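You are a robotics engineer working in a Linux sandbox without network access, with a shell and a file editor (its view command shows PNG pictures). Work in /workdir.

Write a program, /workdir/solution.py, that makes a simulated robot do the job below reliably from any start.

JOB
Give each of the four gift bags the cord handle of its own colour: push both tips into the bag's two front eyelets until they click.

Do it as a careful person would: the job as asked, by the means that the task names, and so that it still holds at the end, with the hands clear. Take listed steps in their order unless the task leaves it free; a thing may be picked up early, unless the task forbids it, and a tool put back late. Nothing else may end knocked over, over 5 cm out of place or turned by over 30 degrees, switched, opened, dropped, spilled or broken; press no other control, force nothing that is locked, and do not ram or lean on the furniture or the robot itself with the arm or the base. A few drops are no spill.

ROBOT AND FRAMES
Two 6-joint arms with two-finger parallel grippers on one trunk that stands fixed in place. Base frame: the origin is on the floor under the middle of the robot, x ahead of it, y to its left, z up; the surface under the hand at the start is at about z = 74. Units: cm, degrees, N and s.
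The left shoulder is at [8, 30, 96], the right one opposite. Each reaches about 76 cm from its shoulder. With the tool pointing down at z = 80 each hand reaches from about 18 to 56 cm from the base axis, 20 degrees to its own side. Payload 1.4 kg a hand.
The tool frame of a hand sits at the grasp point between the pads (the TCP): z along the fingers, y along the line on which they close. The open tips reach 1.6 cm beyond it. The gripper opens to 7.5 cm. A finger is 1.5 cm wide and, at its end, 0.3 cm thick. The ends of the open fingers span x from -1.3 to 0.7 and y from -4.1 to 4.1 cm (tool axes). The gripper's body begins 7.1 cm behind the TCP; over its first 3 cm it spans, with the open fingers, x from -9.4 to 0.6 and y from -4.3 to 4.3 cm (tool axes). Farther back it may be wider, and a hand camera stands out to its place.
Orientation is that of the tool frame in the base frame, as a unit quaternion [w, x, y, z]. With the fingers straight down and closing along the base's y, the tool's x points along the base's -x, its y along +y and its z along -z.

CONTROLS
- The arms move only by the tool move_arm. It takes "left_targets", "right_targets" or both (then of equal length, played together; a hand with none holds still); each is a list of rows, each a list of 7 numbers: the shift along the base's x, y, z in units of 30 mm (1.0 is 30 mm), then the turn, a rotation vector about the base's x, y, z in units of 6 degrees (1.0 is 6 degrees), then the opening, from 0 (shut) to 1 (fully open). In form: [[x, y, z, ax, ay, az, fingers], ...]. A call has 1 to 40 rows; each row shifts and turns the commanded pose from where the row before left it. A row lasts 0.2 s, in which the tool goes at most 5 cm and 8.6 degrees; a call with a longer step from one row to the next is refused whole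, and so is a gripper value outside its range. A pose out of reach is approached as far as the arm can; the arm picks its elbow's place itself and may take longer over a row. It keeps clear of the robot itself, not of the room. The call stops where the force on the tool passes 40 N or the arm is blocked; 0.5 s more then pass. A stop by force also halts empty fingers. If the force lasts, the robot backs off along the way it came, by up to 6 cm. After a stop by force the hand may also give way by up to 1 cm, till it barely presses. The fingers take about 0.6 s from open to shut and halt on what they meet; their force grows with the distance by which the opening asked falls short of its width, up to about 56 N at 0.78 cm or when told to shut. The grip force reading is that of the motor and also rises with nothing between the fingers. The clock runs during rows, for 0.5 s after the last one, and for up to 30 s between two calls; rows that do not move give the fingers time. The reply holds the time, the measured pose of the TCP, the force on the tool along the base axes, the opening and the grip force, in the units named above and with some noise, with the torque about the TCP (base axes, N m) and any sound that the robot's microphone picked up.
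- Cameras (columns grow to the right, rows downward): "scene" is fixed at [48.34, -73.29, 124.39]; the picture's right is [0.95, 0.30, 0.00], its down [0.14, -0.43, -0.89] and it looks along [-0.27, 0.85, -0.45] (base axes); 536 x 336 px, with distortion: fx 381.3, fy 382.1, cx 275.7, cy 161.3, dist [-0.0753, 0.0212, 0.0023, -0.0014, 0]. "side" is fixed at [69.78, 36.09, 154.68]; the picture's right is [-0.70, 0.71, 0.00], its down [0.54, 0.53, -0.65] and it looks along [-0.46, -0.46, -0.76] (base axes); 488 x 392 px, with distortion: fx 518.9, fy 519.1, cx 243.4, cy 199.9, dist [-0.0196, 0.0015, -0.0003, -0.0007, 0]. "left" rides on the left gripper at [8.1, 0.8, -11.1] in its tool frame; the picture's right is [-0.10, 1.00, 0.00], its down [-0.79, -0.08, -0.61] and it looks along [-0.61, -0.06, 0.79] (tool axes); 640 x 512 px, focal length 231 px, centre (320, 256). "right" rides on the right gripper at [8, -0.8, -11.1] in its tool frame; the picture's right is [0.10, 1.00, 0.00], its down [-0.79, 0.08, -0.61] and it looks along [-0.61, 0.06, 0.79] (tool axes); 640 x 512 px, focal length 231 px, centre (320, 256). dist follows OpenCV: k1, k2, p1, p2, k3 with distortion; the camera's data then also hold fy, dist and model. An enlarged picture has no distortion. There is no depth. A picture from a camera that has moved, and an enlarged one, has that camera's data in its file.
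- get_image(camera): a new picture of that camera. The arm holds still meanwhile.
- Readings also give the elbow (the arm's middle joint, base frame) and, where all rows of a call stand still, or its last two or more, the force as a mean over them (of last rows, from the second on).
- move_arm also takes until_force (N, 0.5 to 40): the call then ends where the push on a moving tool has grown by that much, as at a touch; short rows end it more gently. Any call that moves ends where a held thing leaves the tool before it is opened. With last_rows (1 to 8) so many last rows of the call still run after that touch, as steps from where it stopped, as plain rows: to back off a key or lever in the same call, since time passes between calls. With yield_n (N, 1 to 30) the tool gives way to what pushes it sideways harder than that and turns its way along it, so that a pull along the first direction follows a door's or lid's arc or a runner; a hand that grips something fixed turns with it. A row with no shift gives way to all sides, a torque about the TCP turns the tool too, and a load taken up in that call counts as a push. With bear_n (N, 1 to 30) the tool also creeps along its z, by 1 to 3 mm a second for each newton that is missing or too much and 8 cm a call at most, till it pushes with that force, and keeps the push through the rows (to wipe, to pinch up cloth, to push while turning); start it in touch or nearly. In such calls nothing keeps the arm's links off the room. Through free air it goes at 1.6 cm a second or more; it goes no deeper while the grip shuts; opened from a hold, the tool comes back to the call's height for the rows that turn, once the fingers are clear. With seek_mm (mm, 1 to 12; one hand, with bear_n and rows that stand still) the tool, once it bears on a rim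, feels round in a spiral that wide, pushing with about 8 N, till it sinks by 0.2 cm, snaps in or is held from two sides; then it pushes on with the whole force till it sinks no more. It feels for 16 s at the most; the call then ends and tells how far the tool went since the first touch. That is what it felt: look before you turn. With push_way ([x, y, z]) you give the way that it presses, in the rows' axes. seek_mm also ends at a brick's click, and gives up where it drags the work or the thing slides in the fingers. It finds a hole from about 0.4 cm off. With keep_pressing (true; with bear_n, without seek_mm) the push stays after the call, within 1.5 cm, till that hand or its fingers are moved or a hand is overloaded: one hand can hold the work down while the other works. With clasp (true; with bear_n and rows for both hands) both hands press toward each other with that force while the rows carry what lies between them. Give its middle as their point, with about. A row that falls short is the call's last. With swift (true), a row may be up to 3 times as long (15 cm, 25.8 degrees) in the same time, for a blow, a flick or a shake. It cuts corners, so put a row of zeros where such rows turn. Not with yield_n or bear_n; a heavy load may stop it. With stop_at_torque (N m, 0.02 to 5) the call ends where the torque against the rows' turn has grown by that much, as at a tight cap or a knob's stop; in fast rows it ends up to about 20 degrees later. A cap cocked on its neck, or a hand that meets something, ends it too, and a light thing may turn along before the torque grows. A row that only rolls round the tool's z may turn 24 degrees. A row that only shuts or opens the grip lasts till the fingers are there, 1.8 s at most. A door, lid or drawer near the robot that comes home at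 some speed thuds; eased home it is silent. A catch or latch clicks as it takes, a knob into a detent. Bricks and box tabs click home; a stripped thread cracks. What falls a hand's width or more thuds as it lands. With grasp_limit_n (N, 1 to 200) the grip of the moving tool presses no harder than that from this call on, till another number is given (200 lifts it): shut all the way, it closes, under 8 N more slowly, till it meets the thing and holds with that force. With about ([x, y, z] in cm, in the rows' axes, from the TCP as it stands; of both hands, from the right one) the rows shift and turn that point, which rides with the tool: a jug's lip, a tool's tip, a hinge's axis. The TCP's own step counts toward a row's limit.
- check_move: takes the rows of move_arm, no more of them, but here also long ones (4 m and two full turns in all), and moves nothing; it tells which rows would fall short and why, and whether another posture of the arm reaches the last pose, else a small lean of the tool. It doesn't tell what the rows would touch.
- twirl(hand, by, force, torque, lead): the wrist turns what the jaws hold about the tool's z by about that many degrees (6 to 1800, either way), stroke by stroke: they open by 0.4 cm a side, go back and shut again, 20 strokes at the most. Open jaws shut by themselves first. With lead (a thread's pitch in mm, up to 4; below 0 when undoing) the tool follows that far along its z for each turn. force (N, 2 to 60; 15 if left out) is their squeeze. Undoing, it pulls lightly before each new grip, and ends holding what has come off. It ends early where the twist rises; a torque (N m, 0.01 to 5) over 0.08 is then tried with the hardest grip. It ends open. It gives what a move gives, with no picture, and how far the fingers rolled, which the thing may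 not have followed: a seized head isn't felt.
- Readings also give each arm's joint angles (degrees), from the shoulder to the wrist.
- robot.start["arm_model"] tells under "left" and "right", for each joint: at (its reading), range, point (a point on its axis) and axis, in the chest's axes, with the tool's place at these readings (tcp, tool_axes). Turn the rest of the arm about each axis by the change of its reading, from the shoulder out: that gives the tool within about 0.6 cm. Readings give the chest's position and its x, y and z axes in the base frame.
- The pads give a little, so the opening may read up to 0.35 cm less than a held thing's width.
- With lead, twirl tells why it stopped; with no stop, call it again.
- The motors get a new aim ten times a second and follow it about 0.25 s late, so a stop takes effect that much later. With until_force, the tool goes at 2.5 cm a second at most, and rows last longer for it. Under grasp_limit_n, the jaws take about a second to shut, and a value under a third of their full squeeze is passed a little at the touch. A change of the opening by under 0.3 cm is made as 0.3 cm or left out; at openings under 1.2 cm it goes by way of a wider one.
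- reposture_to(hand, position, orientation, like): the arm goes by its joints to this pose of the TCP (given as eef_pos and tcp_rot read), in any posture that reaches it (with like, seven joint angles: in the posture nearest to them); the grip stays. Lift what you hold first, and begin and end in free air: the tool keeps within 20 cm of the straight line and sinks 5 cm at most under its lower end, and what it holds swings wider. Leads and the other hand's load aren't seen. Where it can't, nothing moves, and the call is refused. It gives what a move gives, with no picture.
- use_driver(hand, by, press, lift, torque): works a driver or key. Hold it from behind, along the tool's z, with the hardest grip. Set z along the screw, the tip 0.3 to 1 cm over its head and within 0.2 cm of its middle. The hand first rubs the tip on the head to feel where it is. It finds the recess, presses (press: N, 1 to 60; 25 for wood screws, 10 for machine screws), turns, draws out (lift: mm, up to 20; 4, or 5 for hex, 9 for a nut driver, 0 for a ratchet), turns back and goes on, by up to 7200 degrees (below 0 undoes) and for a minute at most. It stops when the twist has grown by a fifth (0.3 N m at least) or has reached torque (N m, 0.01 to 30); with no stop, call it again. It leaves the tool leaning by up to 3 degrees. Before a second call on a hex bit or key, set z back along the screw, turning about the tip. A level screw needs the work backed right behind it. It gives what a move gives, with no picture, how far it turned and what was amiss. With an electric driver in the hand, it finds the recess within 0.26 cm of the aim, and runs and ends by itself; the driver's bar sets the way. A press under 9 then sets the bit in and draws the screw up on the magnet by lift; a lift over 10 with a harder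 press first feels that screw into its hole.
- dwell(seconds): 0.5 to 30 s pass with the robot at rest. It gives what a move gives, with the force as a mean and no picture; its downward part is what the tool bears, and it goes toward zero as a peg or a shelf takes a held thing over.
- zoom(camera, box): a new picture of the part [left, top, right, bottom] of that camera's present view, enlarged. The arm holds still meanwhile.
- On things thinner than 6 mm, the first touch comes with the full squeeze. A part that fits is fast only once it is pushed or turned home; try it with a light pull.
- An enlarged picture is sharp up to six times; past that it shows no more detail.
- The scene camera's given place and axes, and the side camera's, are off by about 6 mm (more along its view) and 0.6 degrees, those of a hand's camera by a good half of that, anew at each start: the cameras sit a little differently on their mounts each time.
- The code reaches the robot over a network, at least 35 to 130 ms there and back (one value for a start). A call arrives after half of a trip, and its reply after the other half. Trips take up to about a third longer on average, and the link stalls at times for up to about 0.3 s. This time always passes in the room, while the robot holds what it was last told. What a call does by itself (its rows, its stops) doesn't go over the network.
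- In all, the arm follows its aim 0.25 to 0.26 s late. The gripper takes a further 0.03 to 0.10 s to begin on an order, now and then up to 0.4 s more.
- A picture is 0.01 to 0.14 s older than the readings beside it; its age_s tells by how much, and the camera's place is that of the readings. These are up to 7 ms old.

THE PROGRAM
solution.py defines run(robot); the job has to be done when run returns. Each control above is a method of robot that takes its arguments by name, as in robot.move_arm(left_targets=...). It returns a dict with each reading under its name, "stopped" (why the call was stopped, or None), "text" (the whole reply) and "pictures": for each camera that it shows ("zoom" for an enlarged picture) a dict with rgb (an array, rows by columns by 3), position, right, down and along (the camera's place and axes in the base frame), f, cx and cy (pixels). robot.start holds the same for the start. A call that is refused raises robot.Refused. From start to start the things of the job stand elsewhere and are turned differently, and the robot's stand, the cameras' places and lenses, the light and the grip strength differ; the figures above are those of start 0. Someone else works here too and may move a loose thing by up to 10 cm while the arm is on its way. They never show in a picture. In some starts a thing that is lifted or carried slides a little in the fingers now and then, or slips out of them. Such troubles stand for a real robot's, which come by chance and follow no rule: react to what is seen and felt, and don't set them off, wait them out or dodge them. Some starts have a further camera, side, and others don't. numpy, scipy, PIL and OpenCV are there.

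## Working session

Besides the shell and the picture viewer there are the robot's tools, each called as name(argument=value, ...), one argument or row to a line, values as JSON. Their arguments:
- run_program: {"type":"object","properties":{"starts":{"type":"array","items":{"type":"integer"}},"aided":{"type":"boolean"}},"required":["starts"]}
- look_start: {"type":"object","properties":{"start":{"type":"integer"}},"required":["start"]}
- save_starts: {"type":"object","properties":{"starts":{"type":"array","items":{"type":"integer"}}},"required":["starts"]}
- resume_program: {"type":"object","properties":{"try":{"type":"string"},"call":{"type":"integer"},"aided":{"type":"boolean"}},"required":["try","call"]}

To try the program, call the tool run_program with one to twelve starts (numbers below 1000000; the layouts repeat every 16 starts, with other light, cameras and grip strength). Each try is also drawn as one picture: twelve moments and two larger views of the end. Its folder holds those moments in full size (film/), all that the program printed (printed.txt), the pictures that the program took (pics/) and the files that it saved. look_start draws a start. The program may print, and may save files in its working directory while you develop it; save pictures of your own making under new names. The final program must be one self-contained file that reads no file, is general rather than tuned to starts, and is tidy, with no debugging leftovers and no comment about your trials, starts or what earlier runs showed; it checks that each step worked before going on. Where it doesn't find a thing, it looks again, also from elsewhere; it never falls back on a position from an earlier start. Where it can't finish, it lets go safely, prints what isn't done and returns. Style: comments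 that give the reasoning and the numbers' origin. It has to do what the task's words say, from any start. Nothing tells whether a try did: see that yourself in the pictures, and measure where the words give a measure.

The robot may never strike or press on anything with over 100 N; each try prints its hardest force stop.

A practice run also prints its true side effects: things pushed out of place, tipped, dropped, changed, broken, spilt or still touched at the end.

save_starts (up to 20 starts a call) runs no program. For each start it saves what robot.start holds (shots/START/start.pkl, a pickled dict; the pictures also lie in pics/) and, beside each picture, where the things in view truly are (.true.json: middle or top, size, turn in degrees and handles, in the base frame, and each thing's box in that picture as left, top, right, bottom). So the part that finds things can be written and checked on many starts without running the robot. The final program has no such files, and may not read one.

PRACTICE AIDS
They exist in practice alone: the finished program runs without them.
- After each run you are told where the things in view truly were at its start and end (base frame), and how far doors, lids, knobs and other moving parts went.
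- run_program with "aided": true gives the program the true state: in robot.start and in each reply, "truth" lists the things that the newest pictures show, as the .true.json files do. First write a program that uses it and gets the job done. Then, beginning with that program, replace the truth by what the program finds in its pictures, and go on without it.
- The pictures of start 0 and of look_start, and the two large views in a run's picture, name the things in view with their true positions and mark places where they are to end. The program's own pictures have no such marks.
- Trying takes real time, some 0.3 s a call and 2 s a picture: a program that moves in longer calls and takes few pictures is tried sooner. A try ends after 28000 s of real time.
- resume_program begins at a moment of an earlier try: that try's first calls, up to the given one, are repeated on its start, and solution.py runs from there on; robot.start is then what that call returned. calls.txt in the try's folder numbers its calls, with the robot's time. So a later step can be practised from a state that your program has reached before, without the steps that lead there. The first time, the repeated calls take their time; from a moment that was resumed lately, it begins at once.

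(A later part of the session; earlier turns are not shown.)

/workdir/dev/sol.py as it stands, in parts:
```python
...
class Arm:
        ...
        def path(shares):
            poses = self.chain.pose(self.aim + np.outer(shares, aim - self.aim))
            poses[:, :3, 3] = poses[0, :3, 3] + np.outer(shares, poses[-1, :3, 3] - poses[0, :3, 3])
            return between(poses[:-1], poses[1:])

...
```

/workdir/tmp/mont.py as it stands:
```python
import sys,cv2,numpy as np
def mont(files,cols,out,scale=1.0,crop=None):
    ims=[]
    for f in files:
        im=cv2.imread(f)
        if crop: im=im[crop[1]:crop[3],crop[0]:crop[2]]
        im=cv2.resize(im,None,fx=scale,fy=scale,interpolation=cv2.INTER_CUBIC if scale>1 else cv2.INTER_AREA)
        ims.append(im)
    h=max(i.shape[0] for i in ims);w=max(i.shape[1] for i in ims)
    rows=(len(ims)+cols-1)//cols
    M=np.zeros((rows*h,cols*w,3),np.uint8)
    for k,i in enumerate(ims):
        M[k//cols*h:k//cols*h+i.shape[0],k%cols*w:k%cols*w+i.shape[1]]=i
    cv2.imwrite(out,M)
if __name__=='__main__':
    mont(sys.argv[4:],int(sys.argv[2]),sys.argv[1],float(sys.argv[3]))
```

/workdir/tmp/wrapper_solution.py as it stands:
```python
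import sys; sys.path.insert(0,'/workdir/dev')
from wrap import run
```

run_program(
  starts=[81600,192001,303202,414403,525605,636807,748008,859210,970414,123455,234569,345677],
  aided=false,
)

```text
start 81600: the program ran to its end; ended at 452 s after 311 calls; force stops 0; side effects: none; picture: runs/026_start81600/film.png
truly, at the start (base frame, cm): red cord handle middle [30.5, -12.9, 74.3]; red handle tip middle [36.1, -8.9, 74.6], turned -76.0 degrees; red handle tip middle [37.3, -13.7, 74.6], turned -76.0 degrees; yellow cord handle middle [27.4, 8.7, 74.3]; yellow handle tip middle [34.3, 8.7, 74.6], turned -111.0 degrees; yellow handle tip middle [32.5, 4.1, 74.6], turned -111.0 degrees; blue cord handle middle [33.6, -21.2, 74.3]; blue handle tip middle [40.4, -19.6, 74.6], turned -98.0 degrees; blue handle tip middle [39.7, -24.6, 74.6], turned -98.0 degrees; green cord handle middle [32.6, -1.6, 74.3]; green handle tip middle [38.0, 2.7, 74.6], turned -73.0 degrees; green handle tip middle [39.5, -2.1, 74.6], turned -73.0 degrees; feed plate middle [47.5, 26.5, 75.3], turned 0.0 degrees; bridge middle [39.5, 34.2, 74.6], turned -90.0 degrees; bridge middle [39.5, 39.8, 74.6], turned -90.0 degrees
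truly, at the end (base frame, cm): red cord handle middle [43.0, 10.1, 81.3]; red handle tip middle [46.2, 12.4, 85.3], turned -89.0 degrees; red handle tip middle [46.3, 7.4, 85.3], turned 91.0 degrees; yellow cord handle middle [42.9, -2.9, 81.3]; yellow handle tip middle [46.3, -5.2, 85.3], turned -90.0 degrees; yellow handle tip middle [46.2, -0.2, 85.3], turned 91.0 degrees; blue cord handle middle [42.9, -15.2, 81.3]; blue handle tip middle [46.3, -17.8, 85.3], turned 90.0 degrees; blue handle tip middle [46.3, -12.8, 85.3], turned -90.0 degrees; green cord handle middle [42.9, -27.8, 81.2]; green handle tip middle [46.3, -30.4, 85.3], turned 90.0 degrees; green handle tip middle [46.3, -25.4, 85.3], turned -90.0 degrees; bearing block middle [37.3, 46.8, 75.3], turned -90.0 degrees; bridge middle [39.5, 39.8, 74.6], turned -90.0 degrees; bridge middle [39.5, 34.2, 74.6], turned -90.0 degrees; feed plate middle [47.5, 26.5, 75.3], turned 0.0 degrees
All four handles are fitted.

start 192001: the program ran to its end; ended at 489 s after 319 calls; force stops 0; side effects: none; picture: runs/026_start192001/film.png
truly, at the start (base frame, cm): red cord handle middle [35.9, -11.6, 74.3]; red handle tip middle [42.8, -12.0, 74.6], turned -115.0 degrees; red handle tip middle [40.6, -16.5, 74.6], turned -115.0 degrees; yellow cord handle middle [25.2, 6.7, 73.8]; yellow handle tip middle [29.0, 12.4, 74.6], turned -56.0 degrees; yellow handle tip middle [31.8, 8.3, 74.6], turned -56.0 degrees; blue cord handle middle [30.4, -26.5, 74.3]; blue handle tip middle [35.3, -21.7, 74.6], turned -66.0 degrees; blue handle tip middle [37.3, -26.2, 74.6], turned -66.0 degrees; green cord handle middle [33.3, 3.8, 74.3]; green handle tip middle [40.0, 5.7, 74.6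], turned -96.0 degrees; green handle tip middle [39.5, 0.7, 74.6], turned -96.0 degrees; feed plate middle [47.5, 31.5, 75.3], turned 0.0 degrees; bridge middle [39.5, 39.2, 74.6], turned -90.0 degrees
truly, at the end (base frame, cm): red cord handle middle [42.9, 15.0, 81.3]; red handle tip middle [46.3, 12.4, 85.3], turned 89.0 degrees; red handle tip middle [46.3, 17.4, 85.3], turned -90.0 degrees; yellow cord handle middle [43.0, 2.0, 81.2]; yellow handle tip middle [46.3, 4.8, 85.3], turned 95.0 degrees; yellow handle tip middle [46.3, -0.2, 85.3], turned -90.0 degrees; blue cord handle middle [42.9, -10.5, 81.3]; blue handle tip middle [46.3, -12.8, 85.3], turned -90.0 degrees; blue handle tip middle [46.3, -7.8, 85.3], turned 90.0 degrees; green cord handle middle [42.9, -23.1, 81.2]; green handle tip middle [46.3, -20.4, 85.3], turned -90.0 degrees; green handle tip middle [46.3, -25.4, 85.3], turned -90.0 degrees; feed plate middle [47.5, 31.5, 75.3], turned 0.0 degrees; side cheek middle [55.0, 40.0, 78.1], turned -90.0 degrees; side cheek middle [55.0, 45.8, 78.1], turned -90.0 degrees
All four handles are fitted.

start 303202: the program ran to its end; ended at 536 s after 342 calls; force stops 2, the hardest at 40 N; side effects: none; picture: runs/026_start303202/film.png
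truly, at the start (base frame, cm): red cord handle middle [34.7, -4.2, 74.3]; red handle tip middle [41.3, -2.2, 74.6], turned -94.0 degrees; red handle tip middle [40.9, -7.2, 74.6], turned -94.0 degrees; yellow cord handle middle [30.5, 21.8, 74.3]; yellow handle tip middle [37.3, 22.9, 74.6], turned -102.0 degrees; yellow handle tip middle [36.3, 18.0, 74.6], turned -102.0 degrees; blue cord handle middle [33.2, -25.7, 74.3]; blue handle tip middle [37.1, -20.0, 74.6], turned -55.0 degrees; blue handle tip middle [39.9, -24.1, 74.6], turned -55.0 degrees; green cord handle middle [33.9, 7.5, 74.3]; green handle tip middle [40.8, 6.6, 74.6], turned -119.0 degrees; green handle tip middle [38.4, 2.3, 74.6], turned -119.0 degrees; feed plate middle [47.5, 36.5, 75.3], turned 0.0 degrees
truly, at the end (base frame, cm): red cord handle middle [43.0, 20.2, 81.2]; red handle tip middle [46.3, 22.4, 85.3], turned -90.0 degrees; red handle tip middle [46.3, 17.4, 85.3], turned 108.0 degrees; yellow cord handle middle [42.8, 7.5, 81.3]; yellow handle tip middle [46.2, 4.8, 85.3], turned 90.0 degrees; yellow handle tip middle [46.1, 9.8, 85.4], turned -90.0 degrees; blue cord handle middle [43.0, -5.0, 81.1]; blue handle tip middle [46.3, -2.8, 85.3], turned -90.0 degrees; blue handle tip middle [46.3, -7.8, 85.3], turned -32.0 degrees; green cord handle middle [42.9, -18.2, 81.2]; green handle tip middle [46.2, -15.4, 85.3], turned 86.0 degrees; green handle tip middle [46.3, -20.4, 85.3], turned -90.0 degrees; bridge middle [39.5, 44.2, 74.6], turned -90.0 degrees; bridge middle [39.5, 49.8, 74.6], turned -90.0 degrees; feed plate middle [47.5, 36.5, 75.3], turned 0.0 degrees; bearing block middle [37.3, 56.8, 75.3], turned -90.0 degrees
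All four handles are fitted.

start 414403: the program ran to its end; ended at 504 s after 316 calls; force stops 0; side effects: none; picture: runs/026_start414403/film.png
truly, at the start (base frame, cm): red cord handle middle [36.6, -6.1, 74.3]; red handle tip middle [43.5, -7.0, 74.6], turned -118.0 degrees; red handle tip middle [41.1, -11.4, 74.6], turned -118.0 degrees; yellow cord handle middle [31.1, 19.0, 74.1]; yellow handle tip middle [37.5, 21.6, 74.6], turned -90.0 degrees; yellow handle tip middle [37.5, 16.6, 74.6], turned -90.0 degrees; blue cord handle middle [34.0, -17.3, 74.3]; blue handle tip middle [40.5, -15.0, 74.6], turned -91.0 degrees; blue handle tip middle [40.4, -20.0, 74.6], turned -91.0 degrees; green cord handle middle [38.9, 4.3, 74.3]; green handle tip middle [44.2, 8.7, 74.6], turned -72.0 degrees; green handle tip middle [45.8, 3.9, 74.6], turned -72.0 degrees; feed plate middle [52.5, 36.5, 75.3], turned 0.0 degrees; bridge middle [44.5, 44.2, 74.6], turned -90.0 degrees
truly, at the end (base frame, cm): red cord handle middle [47.9, 20.0, 81.2]; red handle tip middle [51.3, 17.4, 85.3], turned 90.0 degrees; red handle tip middle [51.3, 22.4, 85.3], turned -90.0 degrees; yellow cord handle middle [47.9, 7.4, 81.2]; yellow handle tip middle [51.2, 4.8, 85.3], turned 90.0 degrees; yellow handle tip middle [51.2, 9.8, 85.3], turned -89.0 degrees; blue cord handle middle [47.9, -5.5, 81.2]; blue handle tip middle [51.3, -7.8, 85.3], turned -90.0 degrees; blue handle tip middle [51.3, -2.8, 85.3], turned 90.0 degrees; green cord handle middle [48.0, -17.5, 81.2]; green handle tip middle [51.3, -15.4, 85.3], turned -90.0 degrees; green handle tip middle [51.3, -20.4, 85.3], turned 89.0 degrees; bridge middle [44.5, 44.2, 74.6],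 turned -90.0 degrees; bridge middle [44.5, 49.8, 74.6], turned -90.0 degrees; bearing block middle [42.3, 56.8, 75.3], turned -90.0 degrees; feed plate middle [52.5, 36.5, 75.3], turned 0.0 degrees
All four handles are fitted.

start 525605: the program ran to its end; ended at 472 s after 304 calls; force stops 0; side effects: none; picture: runs/026_start525605/film.png
truly, at the start (base frame, cm): red cord handle middle [29.1, -7.2, 74.3]; red handle tip middle [35.7, -5.1, 74.6], turned -94.0 degrees; red handle tip middle [35.4, -10.1, 74.6], turned -94.0 degrees; yellow cord handle middle [35.2, 20.9, 74.3]; yellow handle tip middle [41.9, 19.0, 74.6], turned -127.0 degrees; yellow handle tip middle [38.9, 15.0, 74.6], turned -127.0 degrees; blue cord handle middle [30.1, -24.7, 74.3]; blue handle tip middle [35.7, -20.6, 74.6], turned -75.0 degrees; blue handle tip middle [37.0, -25.4, 74.6], turned -75.0 degrees; green cord handle middle [32.1, 5.5, 74.3]; green handle tip middle [38.1, 9.0, 74.6], turned -80.0 degrees; green handle tip middle [38.9, 4.1, 74.6], turned -80.0 degrees; bearing block middle [37.3, 51.8, 75.3], turned -90.0 degrees; bridge middle [39.5, 44.8, 74.6], turned -90.0 degrees; bridge middle [39.5, 39.2, 74.6], turned -90.0 degrees; feed plate middle [47.5, 31.5, 75.3], turned 0.0 degrees
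truly, at the end (base frame, cm): red cord handle middle [43.0, 14.6, 81.2]; red handle tip middle [46.3, 17.4, 85.3], turned 91.0 degrees; red handle tip middle [46.3, 12.4, 85.3], turned -90.0 degrees; yellow cord handle middle [43.0, 2.0, 81.2]; yellow handle tip middle [46.3, 4.8, 85.3], turned 90.0 degrees; yellow handle tip middle [46.3, -0.2, 85.3], turned -90.0 degrees; blue cord handle middle [42.9, -10.2, 81.3]; blue handle tip middle [46.3, -12.8, 85.3], turned 90.0 degrees; blue handle tip middle [46.3, -7.8, 85.3], turned -89.0 degrees; green cord handle middle [42.9, -23.0, 81.2]; green handle tip middle [46.3, -25.4, 85.3], turned -90.0 degrees; green handle tip middle [46.3, -20.4, 85.3], turned 90.0 degrees; bridge middle [39.5, 39.2, 74.6], turned -90.0 degrees; bridge middle [39.5, 44.8, 74.6], turned -90.0 degrees; bearing block middle [37.3, 51.8, 75.3], turned -90.0 degrees; feed plate middle [47.5, 31.5, 75.3], turned 0.0 degrees
All four handles are fitted.

start 636807: the program ran to its end; ended at 445 s after 296 calls; force stops 0; side effects: none; picture: runs/026_start636807/film.png
truly, at the start (base frame, cm): red cord handle middle [35.8, -14.0, 74.3]; red handle tip middle [41.4, -9.9, 74.6], turned -75.0 degrees; red handle tip middle [42.7, -14.7, 74.6], turned -75.0 degrees; yellow cord handle middle [32.9, 17.9, 74.3]; yellow handle tip middle [39.6, 16.1, 74.6], turned -126.0 degrees; yellow handle tip middle [36.6, 12.1, 74.6], turned -126.0 degrees; blue cord handle middle [31.0, -24.3, 74.3]; blue handle tip middle [36.7, -20.3, 74.6], turned -76.0 degrees; blue handle tip middle [37.8, -25.2, 74.6], turned -76.0 degrees; green cord handle middle [33.9, 2.5, 74.3]; green handle tip middle [40.8, 2.2, 74.6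], turned -114.0 degrees; green handle tip middle [38.7, -2.4, 74.6], turned -114.0 degrees; feed plate middle [47.5, 31.5, 75.3], turned 0.0 degrees; bridge middle [39.5, 39.2, 74.6], turned -90.0 degrees
truly, at the end (base frame, cm): red cord handle middle [43.0, 15.2, 81.2]; red handle tip middle [46.3, 17.4, 85.3], turned -90.0 degrees; red handle tip middle [46.3, 12.4, 85.3], turned 90.0 degrees; yellow cord handle middle [42.9, 2.5, 81.2]; yellow handle tip middle [46.3, -0.2, 85.3], turned 90.0 degrees; yellow handle tip middle [46.3, 4.8, 85.3], turned -90.0 degrees; blue cord handle middle [42.9, -10.5, 81.2]; blue handle tip middle [46.3, -12.8, 85.3], turned -90.0 degrees; blue handle tip middle [46.3, -7.8, 85.3], turned 90.0 degrees; green cord handle middle [43.0, -22.9, 81.2]; green handle tip middle [46.3, -25.4, 85.3], turned 91.0 degrees; green handle tip middle [46.3, -20.4, 85.3], turned -90.0 degrees; bridge middle [39.5, 39.2, 74.6], turned -90.0 degrees; bridge middle [39.5, 44.8, 74.6], turned -90.0 degrees; bearing block middle [37.3, 51.8, 75.3], turned -90.0 degrees; feed plate middle [47.5, 31.5, 75.3], turned 0.0 degrees
All four handles are fitted.

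start 748008: the program ran to its end; ended at 461 s after 302 calls; force stops 0; side effects: none; picture: runs/026_start748008/film.png
truly, at the start (base frame, cm): red cord handle middle [40.4, -2.0, 74.3]; red handle tip middle [47.1, -0.4, 74.6], turned -98.0 degrees; red handle tip middle [46.4, -5.4, 74.6], turned -98.0 degrees; yellow cord handle middle [39.0, 22.1, 74.3]; yellow handle tip middle [45.9, 22.7, 74.6], turned -106.0 degrees; yellow handle tip middle [44.5, 17.9, 74.6], turned -106.0 degrees; blue cord handle middle [33.1, -14.1, 74.3]; blue handle tip middle [39.0, -10.4, 74.6], turned -79.0 degrees; blue handle tip middle [39.9, -15.3, 74.6], turned -79.0 degrees; green cord handle middle [35.7, 6.3, 74.3]; green handle tip middle [41.4, 10.2, 74.6], turned -77.0 degrees; green handle tip middle [42.6, 5.4, 74.6], turned -77.0 degrees; feed plate middle [52.5, 36.5, 75.3], turned 0.0 degrees; bridge middle [44.5, 44.2, 74.6], turned -90.0 degrees
truly, at the end (base frame, cm): red cord handle middle [47.9, 20.0, 81.2]; red handle tip middle [51.3, 17.4, 85.3], turned 90.0 degrees; red handle tip middle [51.3, 22.4, 85.3], turned -90.0 degrees; yellow cord handle middle [47.9, 7.5, 81.2]; yellow handle tip middle [51.3, 4.8, 85.3], turned 90.0 degrees; yellow handle tip middle [51.3, 9.8, 85.3], turned -90.0 degrees; blue cord handle middle [48.2, -5.1, 81.1]; blue handle tip middle [51.3, -2.8, 85.3], turned -90.0 degrees; blue handle tip middle [51.3, -7.8, 85.3], turned 90.0 degrees; green cord handle middle [48.0, -17.7, 81.1]; green handle tip middle [51.3, -20.4, 85.2], turned 91.0 degrees; green handle tip middle [51.3, -15.4, 85.3], turned -90.0 degrees; bridge middle [44.5, 44.2, 74.6], turned -90.0 degrees; bridge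 middle [44.5, 49.8, 74.6], turned -90.0 degrees; bearing block middle [42.3, 56.8, 75.3], turned -90.0 degrees; feed plate middle [52.5, 36.5, 75.3], turned 0.0 degrees
All four handles are fitted.

start 859210: the program ran to its end; ended at 508 s after 322 calls; force stops 0; side effects: none; picture: runs/026_start859210/film.png
truly, at the start (base frame, cm): red cord handle middle [36.9, 0.1, 74.3]; red handle tip middle [43.7, -1.1, 74.6], turned -121.0 degrees; red handle tip middle [41.1, -5.4, 74.6], turned -121.0 degrees; yellow cord handle middle [33.6, 20.9, 74.3]; yellow handle tip middle [40.5, 20.3, 74.6], turned -116.0 degrees; yellow handle tip middle [38.3, 15.8, 74.6], turned -116.0 degrees; blue cord handle middle [30.4, -12.7, 73.9]; blue handle tip middle [37.1, -11.3, 74.6], turned -99.0 degrees; blue handle tip middle [36.3, -16.2, 74.6], turned -99.0 degrees; green cord handle middle [41.0, 12.0, 74.3]; green handle tip middle [47.9, 12.8, 74.6], turned -104.0 degrees; green handle tip middle [46.6, 8.0, 74.6], turned -104.0 degrees; feed plate middle [52.5, 36.5, 75.3], turned 0.0 degrees; bridge middle [44.5, 44.2, 74.6], turned -90.0 degrees
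truly, at the end (base frame, cm): red cord handle middle [48.0, 19.6, 81.2]; red handle tip middle [51.3, 22.4, 85.3], turned 89.0 degrees; red handle tip middle [51.3, 17.4, 85.3], turned -90.0 degrees; yellow cord handle middle [47.9, 7.5, 81.2]; yellow handle tip middle [51.3, 4.8, 85.3], turned 90.0 degrees; yellow handle tip middle [51.3, 9.8, 85.3], turned -90.0 degrees; blue cord handle middle [47.9, -5.5, 81.3]; blue handle tip middle [51.3, -7.8, 85.3], turned -90.0 degrees; blue handle tip middle [51.3, -2.8, 85.3], turned 90.0 degrees; green cord handle middle [48.0, -18.1, 81.1]; green handle tip middle [51.3, -15.4, 85.3], turned -101.0 degrees; green handle tip middle [51.3, -20.4, 85.3], turned -90.0 degrees; bridge middle [44.5, 44.2, 74.6], turned -90.0 degrees; bridge middle [44.5, 49.8, 74.6], turned -90.0 degrees; feed plate middle [52.5, 36.5, 75.3], turned 0.0 degrees; side cheek middle [60.0, 45.0, 78.1], turned -90.0 degrees
Setback: the left arm didn't get through its move.
All four handles are fitted.

start 970414: the program ran to its end; ended at 534 s after 339 calls; force stops 0; side effects: none; picture: runs/026_start970414/film.png
truly, at the start (base frame, cm): red cord handle middle [34.1, -7.0, 74.3]; red handle tip middle [40.3, -4.0, 74.6], turned -85.0 degrees; red handle tip middle [40.8, -8.9, 74.6], turned -85.0 degrees; yellow cord handle middle [33.1, 22.0, 74.3]; yellow handle tip middle [40.0, 22.8, 74.6], turned -104.0 degrees; yellow handle tip middle [38.8, 18.0, 74.6], turned -104.0 degrees; blue cord handle middle [41.3, -14.3, 74.3]; blue handle tip middle [48.2, -14.4, 74.6], turned -112.0 degrees; blue handle tip middle [46.4, -19.1, 74.6], turned -112.0 degrees; green cord handle middle [38.0, 14.0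, 74.3]; green handle tip middle [44.6, 12.0, 74.6], turned -128.0 degrees; green handle tip middle [41.5, 8.0, 74.6], turned -128.0 degrees; bridge middle [44.5, 44.2, 74.6], turned -90.0 degrees; bearing block middle [42.3, 56.8, 75.3], turned -90.0 degrees; bridge middle [44.5, 49.8, 74.6], turned -90.0 degrees; feed plate middle [52.5, 36.5, 75.3], turned 0.0 degrees
truly, at the end (base frame, cm): red cord handle middle [48.0, 19.6, 81.2]; red handle tip middle [51.3, 22.4, 85.3], turned 90.0 degrees; red handle tip middle [51.3, 17.4, 85.3], turned -90.0 degrees; yellow cord handle middle [48.0, 7.7, 81.2]; yellow handle tip middle [51.3, 9.8, 85.3], turned -90.0 degrees; yellow handle tip middle [51.2, 4.8, 85.3], turned 90.0 degrees; blue cord handle middle [48.0, -5.6, 81.2]; blue handle tip middle [51.3, -2.8, 85.3], turned 91.0 degrees; blue handle tip middle [51.3, -7.8, 85.3], turned -90.0 degrees; green cord handle middle [48.0, -17.8, 81.2]; green handle tip middle [51.3, -20.4, 85.3], turned 90.0 degrees; green handle tip middle [51.3, -15.4, 85.3], turned -90.0 degrees; bridge middle [44.5, 44.2, 74.6], turned -90.0 degrees; bridge middle [44.5, 49.8, 74.6], turned -90.0 degrees; feed plate middle [52.5, 36.5, 75.3], turned 0.0 degrees; bearing block middle [42.3, 56.8, 75.3], turned -90.0 degrees
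All four handles are fitted.

start 123455: the program ran to its end; ended at 507 s after 323 calls; force stops 0; side effects: none; picture: runs/026_start123455/film.png
truly, at the start (base frame, cm): red cord handle middle [37.7, 0.0, 74.3]; red handle tip middle [44.4, 1.5, 74.6], turned -98.0 degrees; red handle tip middle [43.7, -3.4, 74.6], turned -98.0 degrees; yellow cord handle middle [29.6, 20.4, 73.4]; yellow handle tip middle [36.1, 20.6, 74.6], turned -109.0 degrees; yellow handle tip middle [34.4, 15.9, 74.6], turned -109.0 degrees; blue cord handle middle [33.0, -19.3, 74.3]; blue handle tip middle [38.9, -15.7, 74.6], turned -80.0 degrees; blue handle tip middle [39.8, -20.6, 74.6], turned -80.0 degrees; green cord handle middle [38.5, 7.9, 74.3]; green handle tip middle [44.4, 11.6, 74.6], turned -80.0 degrees; green handle tip middle [45.3, 6.7, 74.6], turned -80.0 degrees
truly, at the end (base frame, cm): red cord handle middle [47.9, 20.0, 81.2]; red handle tip middle [51.3, 17.4, 85.3], turned 90.0 degrees; red handle tip middle [51.3, 22.4, 85.3], turned -90.0 degrees; yellow cord handle middle [48.0, 7.7, 81.2]; yellow handle tip middle [51.3, 9.8, 85.3], turned -90.0 degrees; yellow handle tip middle [51.2, 4.8, 85.3], turned 60.0 degrees; blue cord handle middle [47.9, -5.3, 81.3]; blue handle tip middle [51.3, -7.8, 85.3], turned -92.0 degrees; blue handle tip middle [51.2, -2.7, 85.3], turned 88.0 degrees; green cord handle middle [47.9, -18.1, 81.1]; green handle tip middle [51.2, -15.4, 85.3], turned -101.0 degrees; green handle tip middle [51.3, -20.4, 85.3], turned -90.0 degrees; bridge middle [44.5, 44.2, 74.6], turned -90.0 degrees; bridge middle [44.5, 49.8, 74.6], turned -90.0 degrees; bearing block middle [42.3, 56.8, 75.3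], turned -90.0 degrees; feed plate middle [52.5, 36.5, 75.3], turned 0.0 degrees
All four handles are fitted.

start 234569: the program ran to its end; ended at 525 s after 315 calls; force stops 0; side effects: none; picture: runs/026_start234569/film.png
truly, at the start (base frame, cm): red cord handle middle [38.3, -10.3, 74.3]; red handle tip middle [43.4, -5.6, 74.6], turned -69.0 degrees; red handle tip middle [45.2, -10.3, 74.6], turned -69.0 degrees; yellow cord handle middle [29.9, 19.2, 73.6]; yellow handle tip middle [36.3, 21.0, 74.6], turned -95.0 degrees; yellow handle tip middle [35.9, 16.2, 74.6], turned -95.0 degrees; blue cord handle middle [29.3, -14.2, 73.0]; blue handle tip middle [33.4, -10.4, 74.6], turned -80.0 degrees; blue handle tip middle [36.5, -15.5, 74.6], turned -84.0 degrees; green cord handle middle [37.6, 11.6, 74.3]; green handle tip middle [44.5, 12.0, 74.6], turned -108.0 degrees; green handle tip middle [42.9, 7.2, 74.6], turned -108.0 degrees; feed plate middle [52.5, 36.5, 75.3], turned 0.0 degrees; bridge middle [44.5, 44.2, 74.6], turned -90.0 degrees
truly, at the end (base frame, cm): red cord handle middle [47.9, 20.0, 81.3]; red handle tip middle [51.3, 17.4, 85.3], turned 90.0 degrees; red handle tip middle [51.2, 22.4, 85.3], turned -90.0 degrees; yellow cord handle middle [47.9, 7.4, 81.3]; yellow handle tip middle [51.3, 4.8, 85.3], turned 90.0 degrees; yellow handle tip middle [51.3, 9.8, 85.3], turned -89.0 degrees; blue cord handle middle [48.0, -5.6, 81.2]; blue handle tip middle [51.3, -2.8, 85.3], turned 91.0 degrees; blue handle tip middle [51.3, -7.8, 85.3], turned -91.0 degrees; green cord handle middle [48.0, -17.7, 81.1]; green handle tip middle [51.3, -20.4, 85.2], turned 91.0 degrees; green handle tip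 middle [51.3, -15.4, 85.3], turned -90.0 degrees; feed plate middle [52.5, 36.5, 75.3], turned 0.0 degrees; side cheek middle [60.0, 45.0, 78.1], turned -90.0 degrees; side cheek middle [60.0, 50.8, 78.1], turned -90.0 degrees
All four handles are fitted.

start 345677: the program ran to its end; ended at 491 s after 308 calls; force stops 0; side effects: none; picture: runs/026_start345677/film.png
truly, at the start (base frame, cm): red cord handle middle [37.0, -2.6, 74.3]; red handle tip middle [42.8, 1.1, 74.6], turned -79.0 degrees; red handle tip middle [43.8, -3.8, 74.6], turned -79.0 degrees; yellow cord handle middle [32.3, 10.8, 74.3]; yellow handle tip middle [38.7, 13.4, 74.6], turned -89.0 degrees; yellow handle tip middle [38.8, 8.4, 74.6], turned -89.0 degrees; blue cord handle middle [37.7, -19.8, 74.3]; blue handle tip middle [44.6, -20.3, 74.6], turned -116.0 degrees; blue handle tip middle [42.5, -24.8, 74.6], turned -116.0 degrees; green cord handle middle [39.8, 4.8, 74.3]; green handle tip middle [44.5, 9.8, 74.6], turned -65.0 degrees; green handle tip middle [46.7, 5.3, 74.6], turned -65.0 degrees; feed plate middle [52.5, 36.5, 75.3], turned 0.0 degrees; bridge middle [44.5, 44.2, 74.6], turned -90.0 degrees
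truly, at the end (base frame, cm): red cord handle middle [48.0, 20.2, 81.2]; red handle tip middle [51.3, 22.4, 85.3], turned -90.0 degrees; red handle tip middle [51.3, 17.4, 85.3], turned 93.0 degrees; yellow cord handle middle [48.0, 7.0, 81.2]; yellow handle tip middle [51.3, 9.8, 85.3], turned 93.0 degrees; yellow handle tip middle [51.3, 4.8, 85.3], turned -90.0 degrees; blue cord handle middle [47.9, -5.4, 81.3]; blue handle tip middle [51.3, -7.8, 85.3], turned -91.0 degrees; blue handle tip middle [51.3, -2.8, 85.3], turned 90.0 degrees; green cord handle middle [47.9, -18.2, 81.2]; green handle tip middle [51.3, -15.4, 85.3], turned 73.0 degrees; green handle tip middle [51.2, -20.4, 85.3], turned -90.0 degrees; bridge middle [44.5, 44.2, 74.6], turned -90.0 degrees; bridge middle [44.5, 49.8, 74.6], turned -90.0 degrees; bearing block middle [42.3, 56.8, 75.3], turned -90.0 degrees; feed plate middle [52.5, 36.5, 75.3], turned 0.0 degrees
All four handles are fitted.
```

```bash
cd /workdir; ls runs/026_start303202 runs/026_start303202/pics | head -20; ls runs/026_start303202/pics | tail -24; head -5 runs/026_start303202/calls.txt | cut -c1-250; echo; grep -n -i -E "stop|block|reach|snap|heard" runs/026_start303202/calls.txt | cut -c1-260 | head -20; echo; grep -n -i -E "stop|block|reach" runs/026_start859210/calls.txt | cut -c1-260 | head
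```

```text
runs/026_start303202:
calls.txt
film
film.png
pics
printed.txt
solution.py

runs/026_start303202/pics:
000_left.json
000_left.png
000_right.json
000_right.png
000_scene.json
000_scene.png
000_side.json
000_side.png
004_zoom.json
004_zoom.png
006_left.json
358_zoom.json
358_zoom.png
360_right.json
360_right.png
363_right.json
363_right.png
368_right.json
368_right.png
375_right.json
375_right.png
376_zoom.json
376_zoom.png
378_right.json
378_right.png
379_zoom.json
379_zoom.png
381_right.json
381_right.png
382_zoom.json
382_zoom.png
386_left.json
386_left.png
387_zoom.json
387_zoom.png
1 1.8 s move_arm
2 5.0 s move_arm
3 5.1 s zoom
4 7.1 s move_arm
5 7.2 s get_image
```

```bash
cd /workdir; P=runs/026_start303202/pics; python3 tmp/mont.py tmp/m.png 2 1 $P/376_zoom.png $P/379_zoom.png $P/382_zoom.png $P/387_zoom.png; cp solution.py tmp/final_026.py; cp tmp/wrapper_solution.py solution.py; echo "VIEWS=False" > dev/opts.py
```

```text
(no output)
```

View /workdir/tmp/m.png

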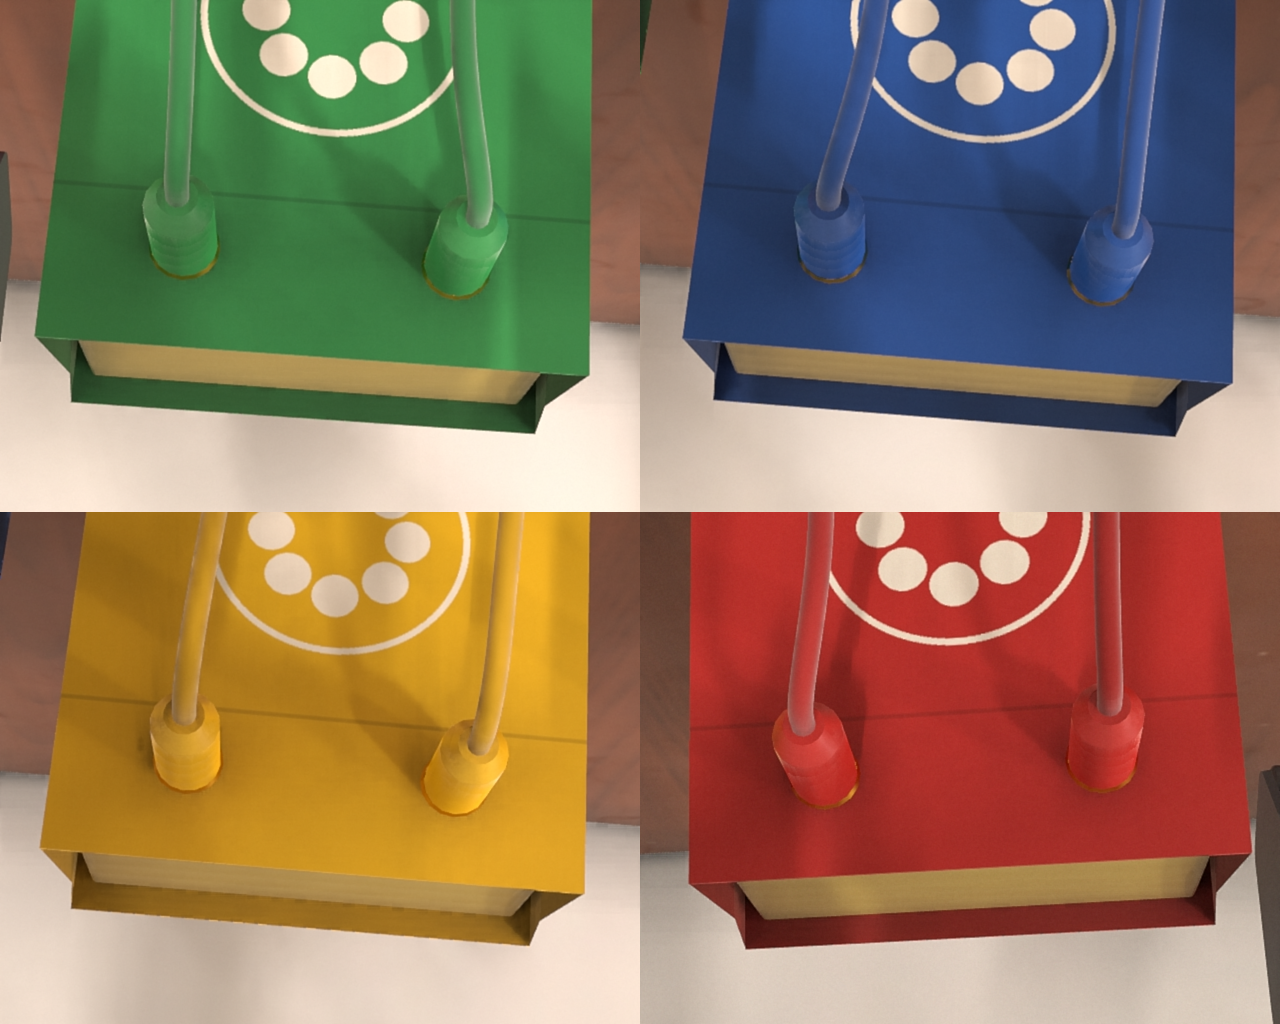

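run_program(
  starts=[303202,859210],
  aided=true,
)

```text
start 303202: the program ran to its end; ended at 470 s after 315 calls; force stops 2, the hardest at 40 N; side effects: none; picture: runs/027_start303202/film.png
truly, at the start (base frame, cm): red cord handle middle [34.7, -4.2, 74.3]; red handle tip middle [41.3, -2.2, 74.6], turned -94.0 degrees; red handle tip middle [40.9, -7.2, 74.6], turned -94.0 degrees; yellow cord handle middle [30.5, 21.8, 74.3]; yellow handle tip middle [37.3, 22.9, 74.6], turned -102.0 degrees; yellow handle tip middle [36.3, 18.0, 74.6], turned -102.0 degrees; blue cord handle middle [33.2, -25.7, 74.3]; blue handle tip middle [37.1, -20.0, 74.6], turned -55.0 degrees; blue handle tip middle [39.9, -24.1, 74.6], turned -55.0 degrees; green cord handle middle [33.9, 7.5, 74.3]; green handle tip middle [40.8, 6.6, 74.6], turned -119.0 degrees; green handle tip middle [38.4, 2.3, 74.6], turned -119.0 degrees; feed plate middle [47.5, 36.5, 75.3], turned 0.0 degrees
truly, at the end (base frame, cm): red cord handle middle [43.0, 20.1, 81.2]; red handle tip middle [46.3, 22.4, 85.3], turned -90.0 degrees; red handle tip middle [46.3, 17.4, 85.3], turned 99.0 degrees; yellow cord handle middle [42.9, 7.5, 81.3]; yellow handle tip middle [46.2, 4.8, 85.3], turned 90.0 degrees; yellow handle tip middle [46.3, 9.8, 85.3], turned -91.0 degrees; blue cord handle middle [42.9, -5.2, 81.2]; blue handle tip middle [46.3, -7.8, 85.3], turned 90.0 degrees; blue handle tip middle [46.3, -2.8, 85.3], turned -90.0 degrees; green cord handle middle [42.9, -18.1, 81.2]; green handle tip middle [46.3, -15.4, 85.3], turned -85.0 degrees; green handle tip middle [46.3, -20.4, 85.3], turned -90.0 degrees; bridge middle [39.5, 44.2, 74.6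], turned -90.0 degrees; bridge middle [39.5, 49.8, 74.6], turned -90.0 degrees; feed plate middle [47.5, 36.5, 75.3], turned 0.0 degrees; bearing block middle [37.3, 56.8, 75.3], turned -90.0 degrees
All four handles are fitted.
done {'red': [1, 0], 'yellow': [1, 0], 'green': [0, 1], 'blue': [1, 0]} clock 470.0

start 859210: the program ran to its end; ended at 517 s after 336 calls; force stops 0; side effects: none; picture: runs/027_start859210/film.png
truly, at the start (base frame, cm): red cord handle middle [36.9, 0.1, 74.3]; red handle tip middle [43.7, -1.1, 74.6], turned -121.0 degrees; red handle tip middle [41.1, -5.4, 74.6], turned -121.0 degrees; yellow cord handle middle [33.6, 20.9, 74.3]; yellow handle tip middle [40.5, 20.3, 74.6], turned -116.0 degrees; yellow handle tip middle [38.3, 15.8, 74.6], turned -116.0 degrees; blue cord handle middle [30.4, -12.7, 73.9]; blue handle tip middle [37.1, -11.3, 74.6], turned -99.0 degrees; blue handle tip middle [36.3, -16.2, 74.6], turned -99.0 degrees; green cord handle middle [41.0, 12.0, 74.3]; green handle tip middle [47.9, 12.8, 74.6], turned -104.0 degrees; green handle tip middle [46.6, 8.0, 74.6], turned -104.0 degrees; feed plate middle [52.5, 36.5, 75.3], turned 0.0 degrees; bridge middle [44.5, 44.2, 74.6], turned -90.0 degrees
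truly, at the end (base frame, cm): red cord handle middle [48.0, 19.6, 81.2]; red handle tip middle [51.3, 22.4, 85.3], turned 89.0 degrees; red handle tip middle [51.3, 17.4, 85.3], turned -90.0 degrees; yellow cord handle middle [47.9, 7.5, 81.2]; yellow handle tip middle [51.3, 4.8, 85.3], turned 90.0 degrees; yellow handle tip middle [51.2, 9.8, 85.3], turned -91.0 degrees; blue cord handle middle [47.9, -5.5, 81.1]; blue handle tip middle [51.3, -7.8, 85.3], turned -90.0 degrees; blue handle tip middle [51.3, -2.8, 85.2], turned 89.0 degrees; green cord handle middle [47.9, -18.1, 81.2]; green handle tip middle [51.3, -15.4, 85.3], turned -79.0 degrees; green handle tip middle [51.3, -20.4, 85.3], turned -90.0 degrees; bridge middle [44.5, 44.2, 74.6], turned -90.0 degrees; bridge middle [44.5, 49.8, 74.6], turned -90.0 degrees; feed plate middle [52.5, 36.5, 75.3], turned 0.0 degrees; side cheek middle [60.0, 45.0, 78.1], turned -90.0 degrees
All four handles are fitted.
done {'red': [0, 1], 'yellow': [1, 0], 'green': [0, 1], 'blue': [0, 1]} clock 516.7
```

```bash
cd /workdir; cp tmp/final_026.py solution.py; for d in runs/027_*; do echo == $d; grep -E ">>|trouble|shift|drag" $d/notes.txt | grep -v "heard: snap'\] None" | cut -c1-200; done; echo; python3 - <<'EOF'
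# where in the unaided try did the sequence of calls leave the usual one?
for r in ('026_start859210','026_start303202'):
    L=[l.split() for l in open(f'/workdir/runs/{r}/calls.txt')]
    print(r,' '.join((f"\n{l[0]}@{l[1]}:" if i and i%60==0 else '')+{'move_arm':'m','zoom':'Z','get_image':'I'}[l[3]] for i,l in enumerate(L)).replace(' ',''))
EOF
cat runs/026_start859210/printed.txt
```

```text
== runs/027_start303202
80 >> ['stopped in row 2 (right hand): the force on the tool passed its limit at 40 N (the readings are from after the stop); the commanded pose is now the measured one'] stopped in row 2 (right hand)
111 >> ['stopped in row 2 (left hand): the force on the tool passed its limit at 40 N (the readings are from after the stop); the commanded pose is now the measured one'] stopped in row 2 (left hand):
== runs/027_start859210
272 >> ["left hand out of reach, approached as far as the arm can: row 1 (row 1: the arm can't take that pose from this posture; short by 0.0 cm and 3.0 degrees)"] None

026_start859210 mmZmImImIZZZZZZZmmZmImImIZZZZZZmmIZmmmmmmmmmmmmZmImmImmmImmm
61@87.8:mmmmmIZZZZZmIZmmmmmmmZmImmImmmImmmmmmmmIZmmmmmmmmmmmmZmImmIm
121@189.0:mmmmmmmImmmmmImmmmmmmIZZZmIZmmmmmmmmZmImmImmmImmmmmmmmmIZmmm
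181@276.1:mmmmmmmmmZmImmImmmmmmImmmmmmmmmIZZZmIZmmmmmmmmZmImmImmmImmmm
241@372.4:mmmIZmmmmmmmmmmmmZmImmImmmmmmImmmmmmmIZmIZmmmmmmmmZmImmImmmI
301@474.6:mmmmmmmmIZmIZmIZmmIZmm
026_start303202 mmZmImImIZZZZZZmmZmImImIZZZZZZmmIZmmmmmmmmmmmmZmImmImmmImmmm
61@88.0:mmmmmIZZZZZmIZmmmmmmmmmmZmImmImmmmImmmmmmmmmmIZmmmmmmmmmmmmZ
121@190.3:mImmImmmmImmmmmmmmmmmmmmmmmmmmmmmmmmImmmmmmImmmmmmmmmIZZZZmI
181@278.7:ZmmmmmmmmZmImmImmmImmmmmmmmmIZmmmmmmmmmmmmZmImmImmmImmmmmmmm
241@378.8:IZmIZmmmmmmmmZmImmImmmImmmmmmmmIZmmmmmmmmmmmmZmImmImmmImmmmm
301@477.1:mIZmIZmmmmmmmZmImmImmmImmmmmmIZmIZmIZmmIZm
Setback: the left arm didn't get through its move.
All four handles are fitted.
```

View /workdir/runs/026_start859210/film.png

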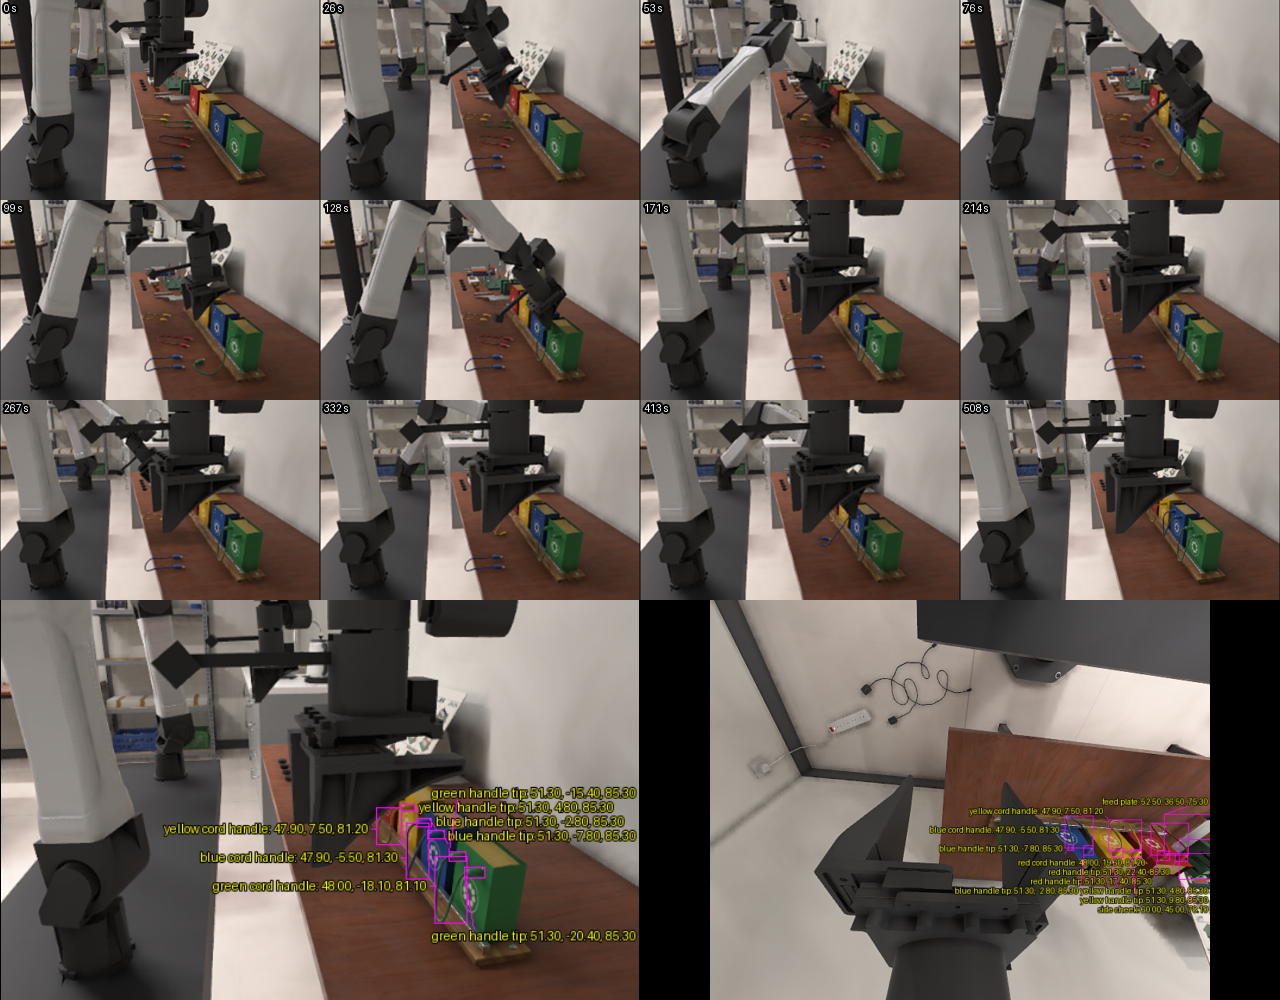

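```bash
cd /workdir; python3 - <<'EOF'
import glob,os
L=[l.split() for l in open('runs/026_start303202/calls.txt') if 'move_arm' not in l]
P=[p for p in sorted(glob.glob('runs/026_start303202/pics/*.png')) if not os.path.basename(p).startswith('000')]
print(len(L),len(P))
sel=[(l[0],p) for l,p in zip(L,P) if 106<=int(l[0])<=175]
print(sel)
os.system('python3 tmp/mont.py tmp/m.png 3 0.7 '+' '.join(p for n,p in sel if n in('107','120','125','130','157','164')))
EOF
```

```text
93 93
[('106', 'runs/026_start303202/pics/130_left.png'), ('107', 'runs/026_start303202/pics/131_zoom.png'), ('120', 'runs/026_start303202/pics/147_zoom.png'), ('122', 'runs/026_start303202/pics/149_left.png'), ('125', 'runs/026_start303202/pics/152_left.png'), ('130', 'runs/026_start303202/pics/158_left.png'), ('157', 'runs/026_start303202/pics/189_left.png'), ('164', 'runs/026_start303202/pics/196_left.png'), ('174', 'runs/026_start303202/pics/207_left.png'), ('175', 'runs/026_start303202/pics/208_zoom.png')]
```

View /workdir/tmp/m.png

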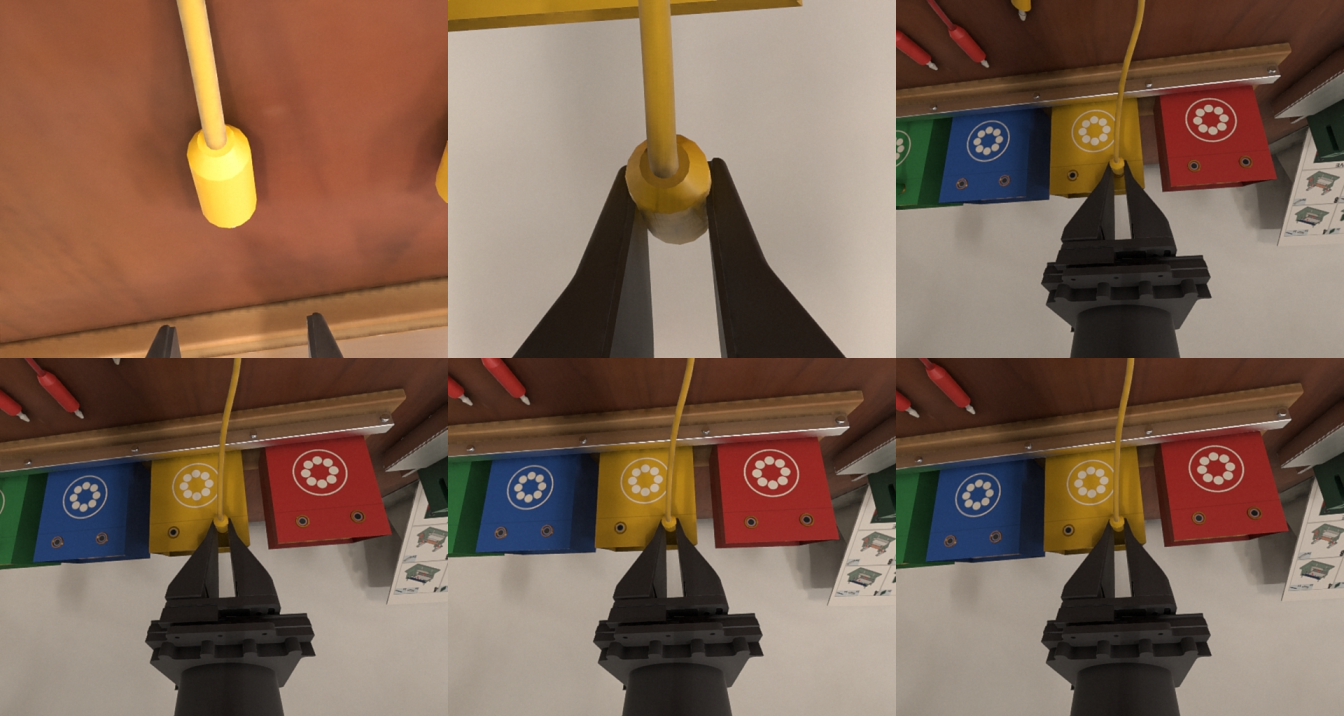

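```bash
cd /workdir; cat > solution.py <<'EOF'
def run(robot):
    s=robot.start
    print('HEARD' if 'heard' in s['text'] else 'silent', s['left_eef_pos'], s['left_wrist_force'], s['left_gripper_width'])
    r=robot.get_image(camera='left'); t=r['truth']; t=t['things'] if isinstance(t,dict) else t
    for a in t:
        if a['name'].startswith('yellow handle tip') and a['centre'][2]>80: print({k:v for k,v in a.items() if k not in('box','name','size')})
EOF
```

```text
(no output)
```

resume_program(
  try="026_start303202",
  call=129,
  aided=true,
)

```text
start 303202: the program ran to its end; ended at 200 s after 1 calls; force stops 1, the hardest at 40 N; side effects: gift yellow handle right is still touched; picture: runs/028_start303202/film.png
truly, at the start (base frame, cm): red cord handle middle [34.7, -4.2, 74.3]; red handle tip middle [41.3, -2.2, 74.6], turned -94.0 degrees; red handle tip middle [40.9, -7.2, 74.6], turned -94.0 degrees; yellow cord handle middle [30.5, 21.8, 74.3]; yellow handle tip middle [37.3, 22.9, 74.6], turned -102.0 degrees; yellow handle tip middle [36.3, 18.0, 74.6], turned -102.0 degrees; blue cord handle middle [33.2, -25.7, 74.3]; blue handle tip middle [37.1, -20.0, 74.6], turned -55.0 degrees; blue handle tip middle [39.9, -24.1, 74.6], turned -55.0 degrees; green cord handle middle [33.9, 7.5, 74.3]; green handle tip middle [40.8, 6.6, 74.6], turned -119.0 degrees; green handle tip middle [38.4, 2.3, 74.6], turned -119.0 degrees; feed plate middle [47.5, 36.5, 75.3], turned 0.0 degrees
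truly, at the end (base frame, cm): red cord handle middle [34.7, -4.2, 74.3]; red handle tip middle [41.3, -2.2, 74.6], turned -94.0 degrees; red handle tip middle [40.9, -7.2, 74.6], turned -94.0 degrees; yellow cord handle middle [39.1, 9.9, 78.1]; yellow handle tip middle [38.2, 4.5, 74.6], turned 61.0 degrees; yellow handle tip middle [45.8, 9.8, 85.3], turned -91.0 degrees; blue cord handle middle [33.2, -25.7, 74.3]; blue handle tip middle [37.1, -20.0, 74.6], turned -55.0 degrees; blue handle tip middle [39.9, -24.1, 74.6], turned -55.0 degrees; green cord handle middle [42.9, -18.2, 81.2]; green handle tip middle [46.2, -15.4, 85.3], turned 86.0 degrees; green handle tip middle [46.3, -20.4, 85.3], turned -90.0 degrees; feed plate middle [47.5, 36.5, 75.3], turned 0.0 degrees; bridge middle [39.5, 44.2, 74.6], turned -90.0 degrees; side cheek middle [55.0, 45.0, 78.1], turned -90.0 degrees; bridge middle [39.5, 49.8, 74.6], turned -90.0 degrees
silent [45.35, 9.69, 86.87] [-14.9, 2.6, 1.0] 1.03
{'centre': [45.8, 9.8, 85.3], 'yaw': -91.0, 'tilt': 91, 'foot_top_z': [84.7, 85.9]}
```

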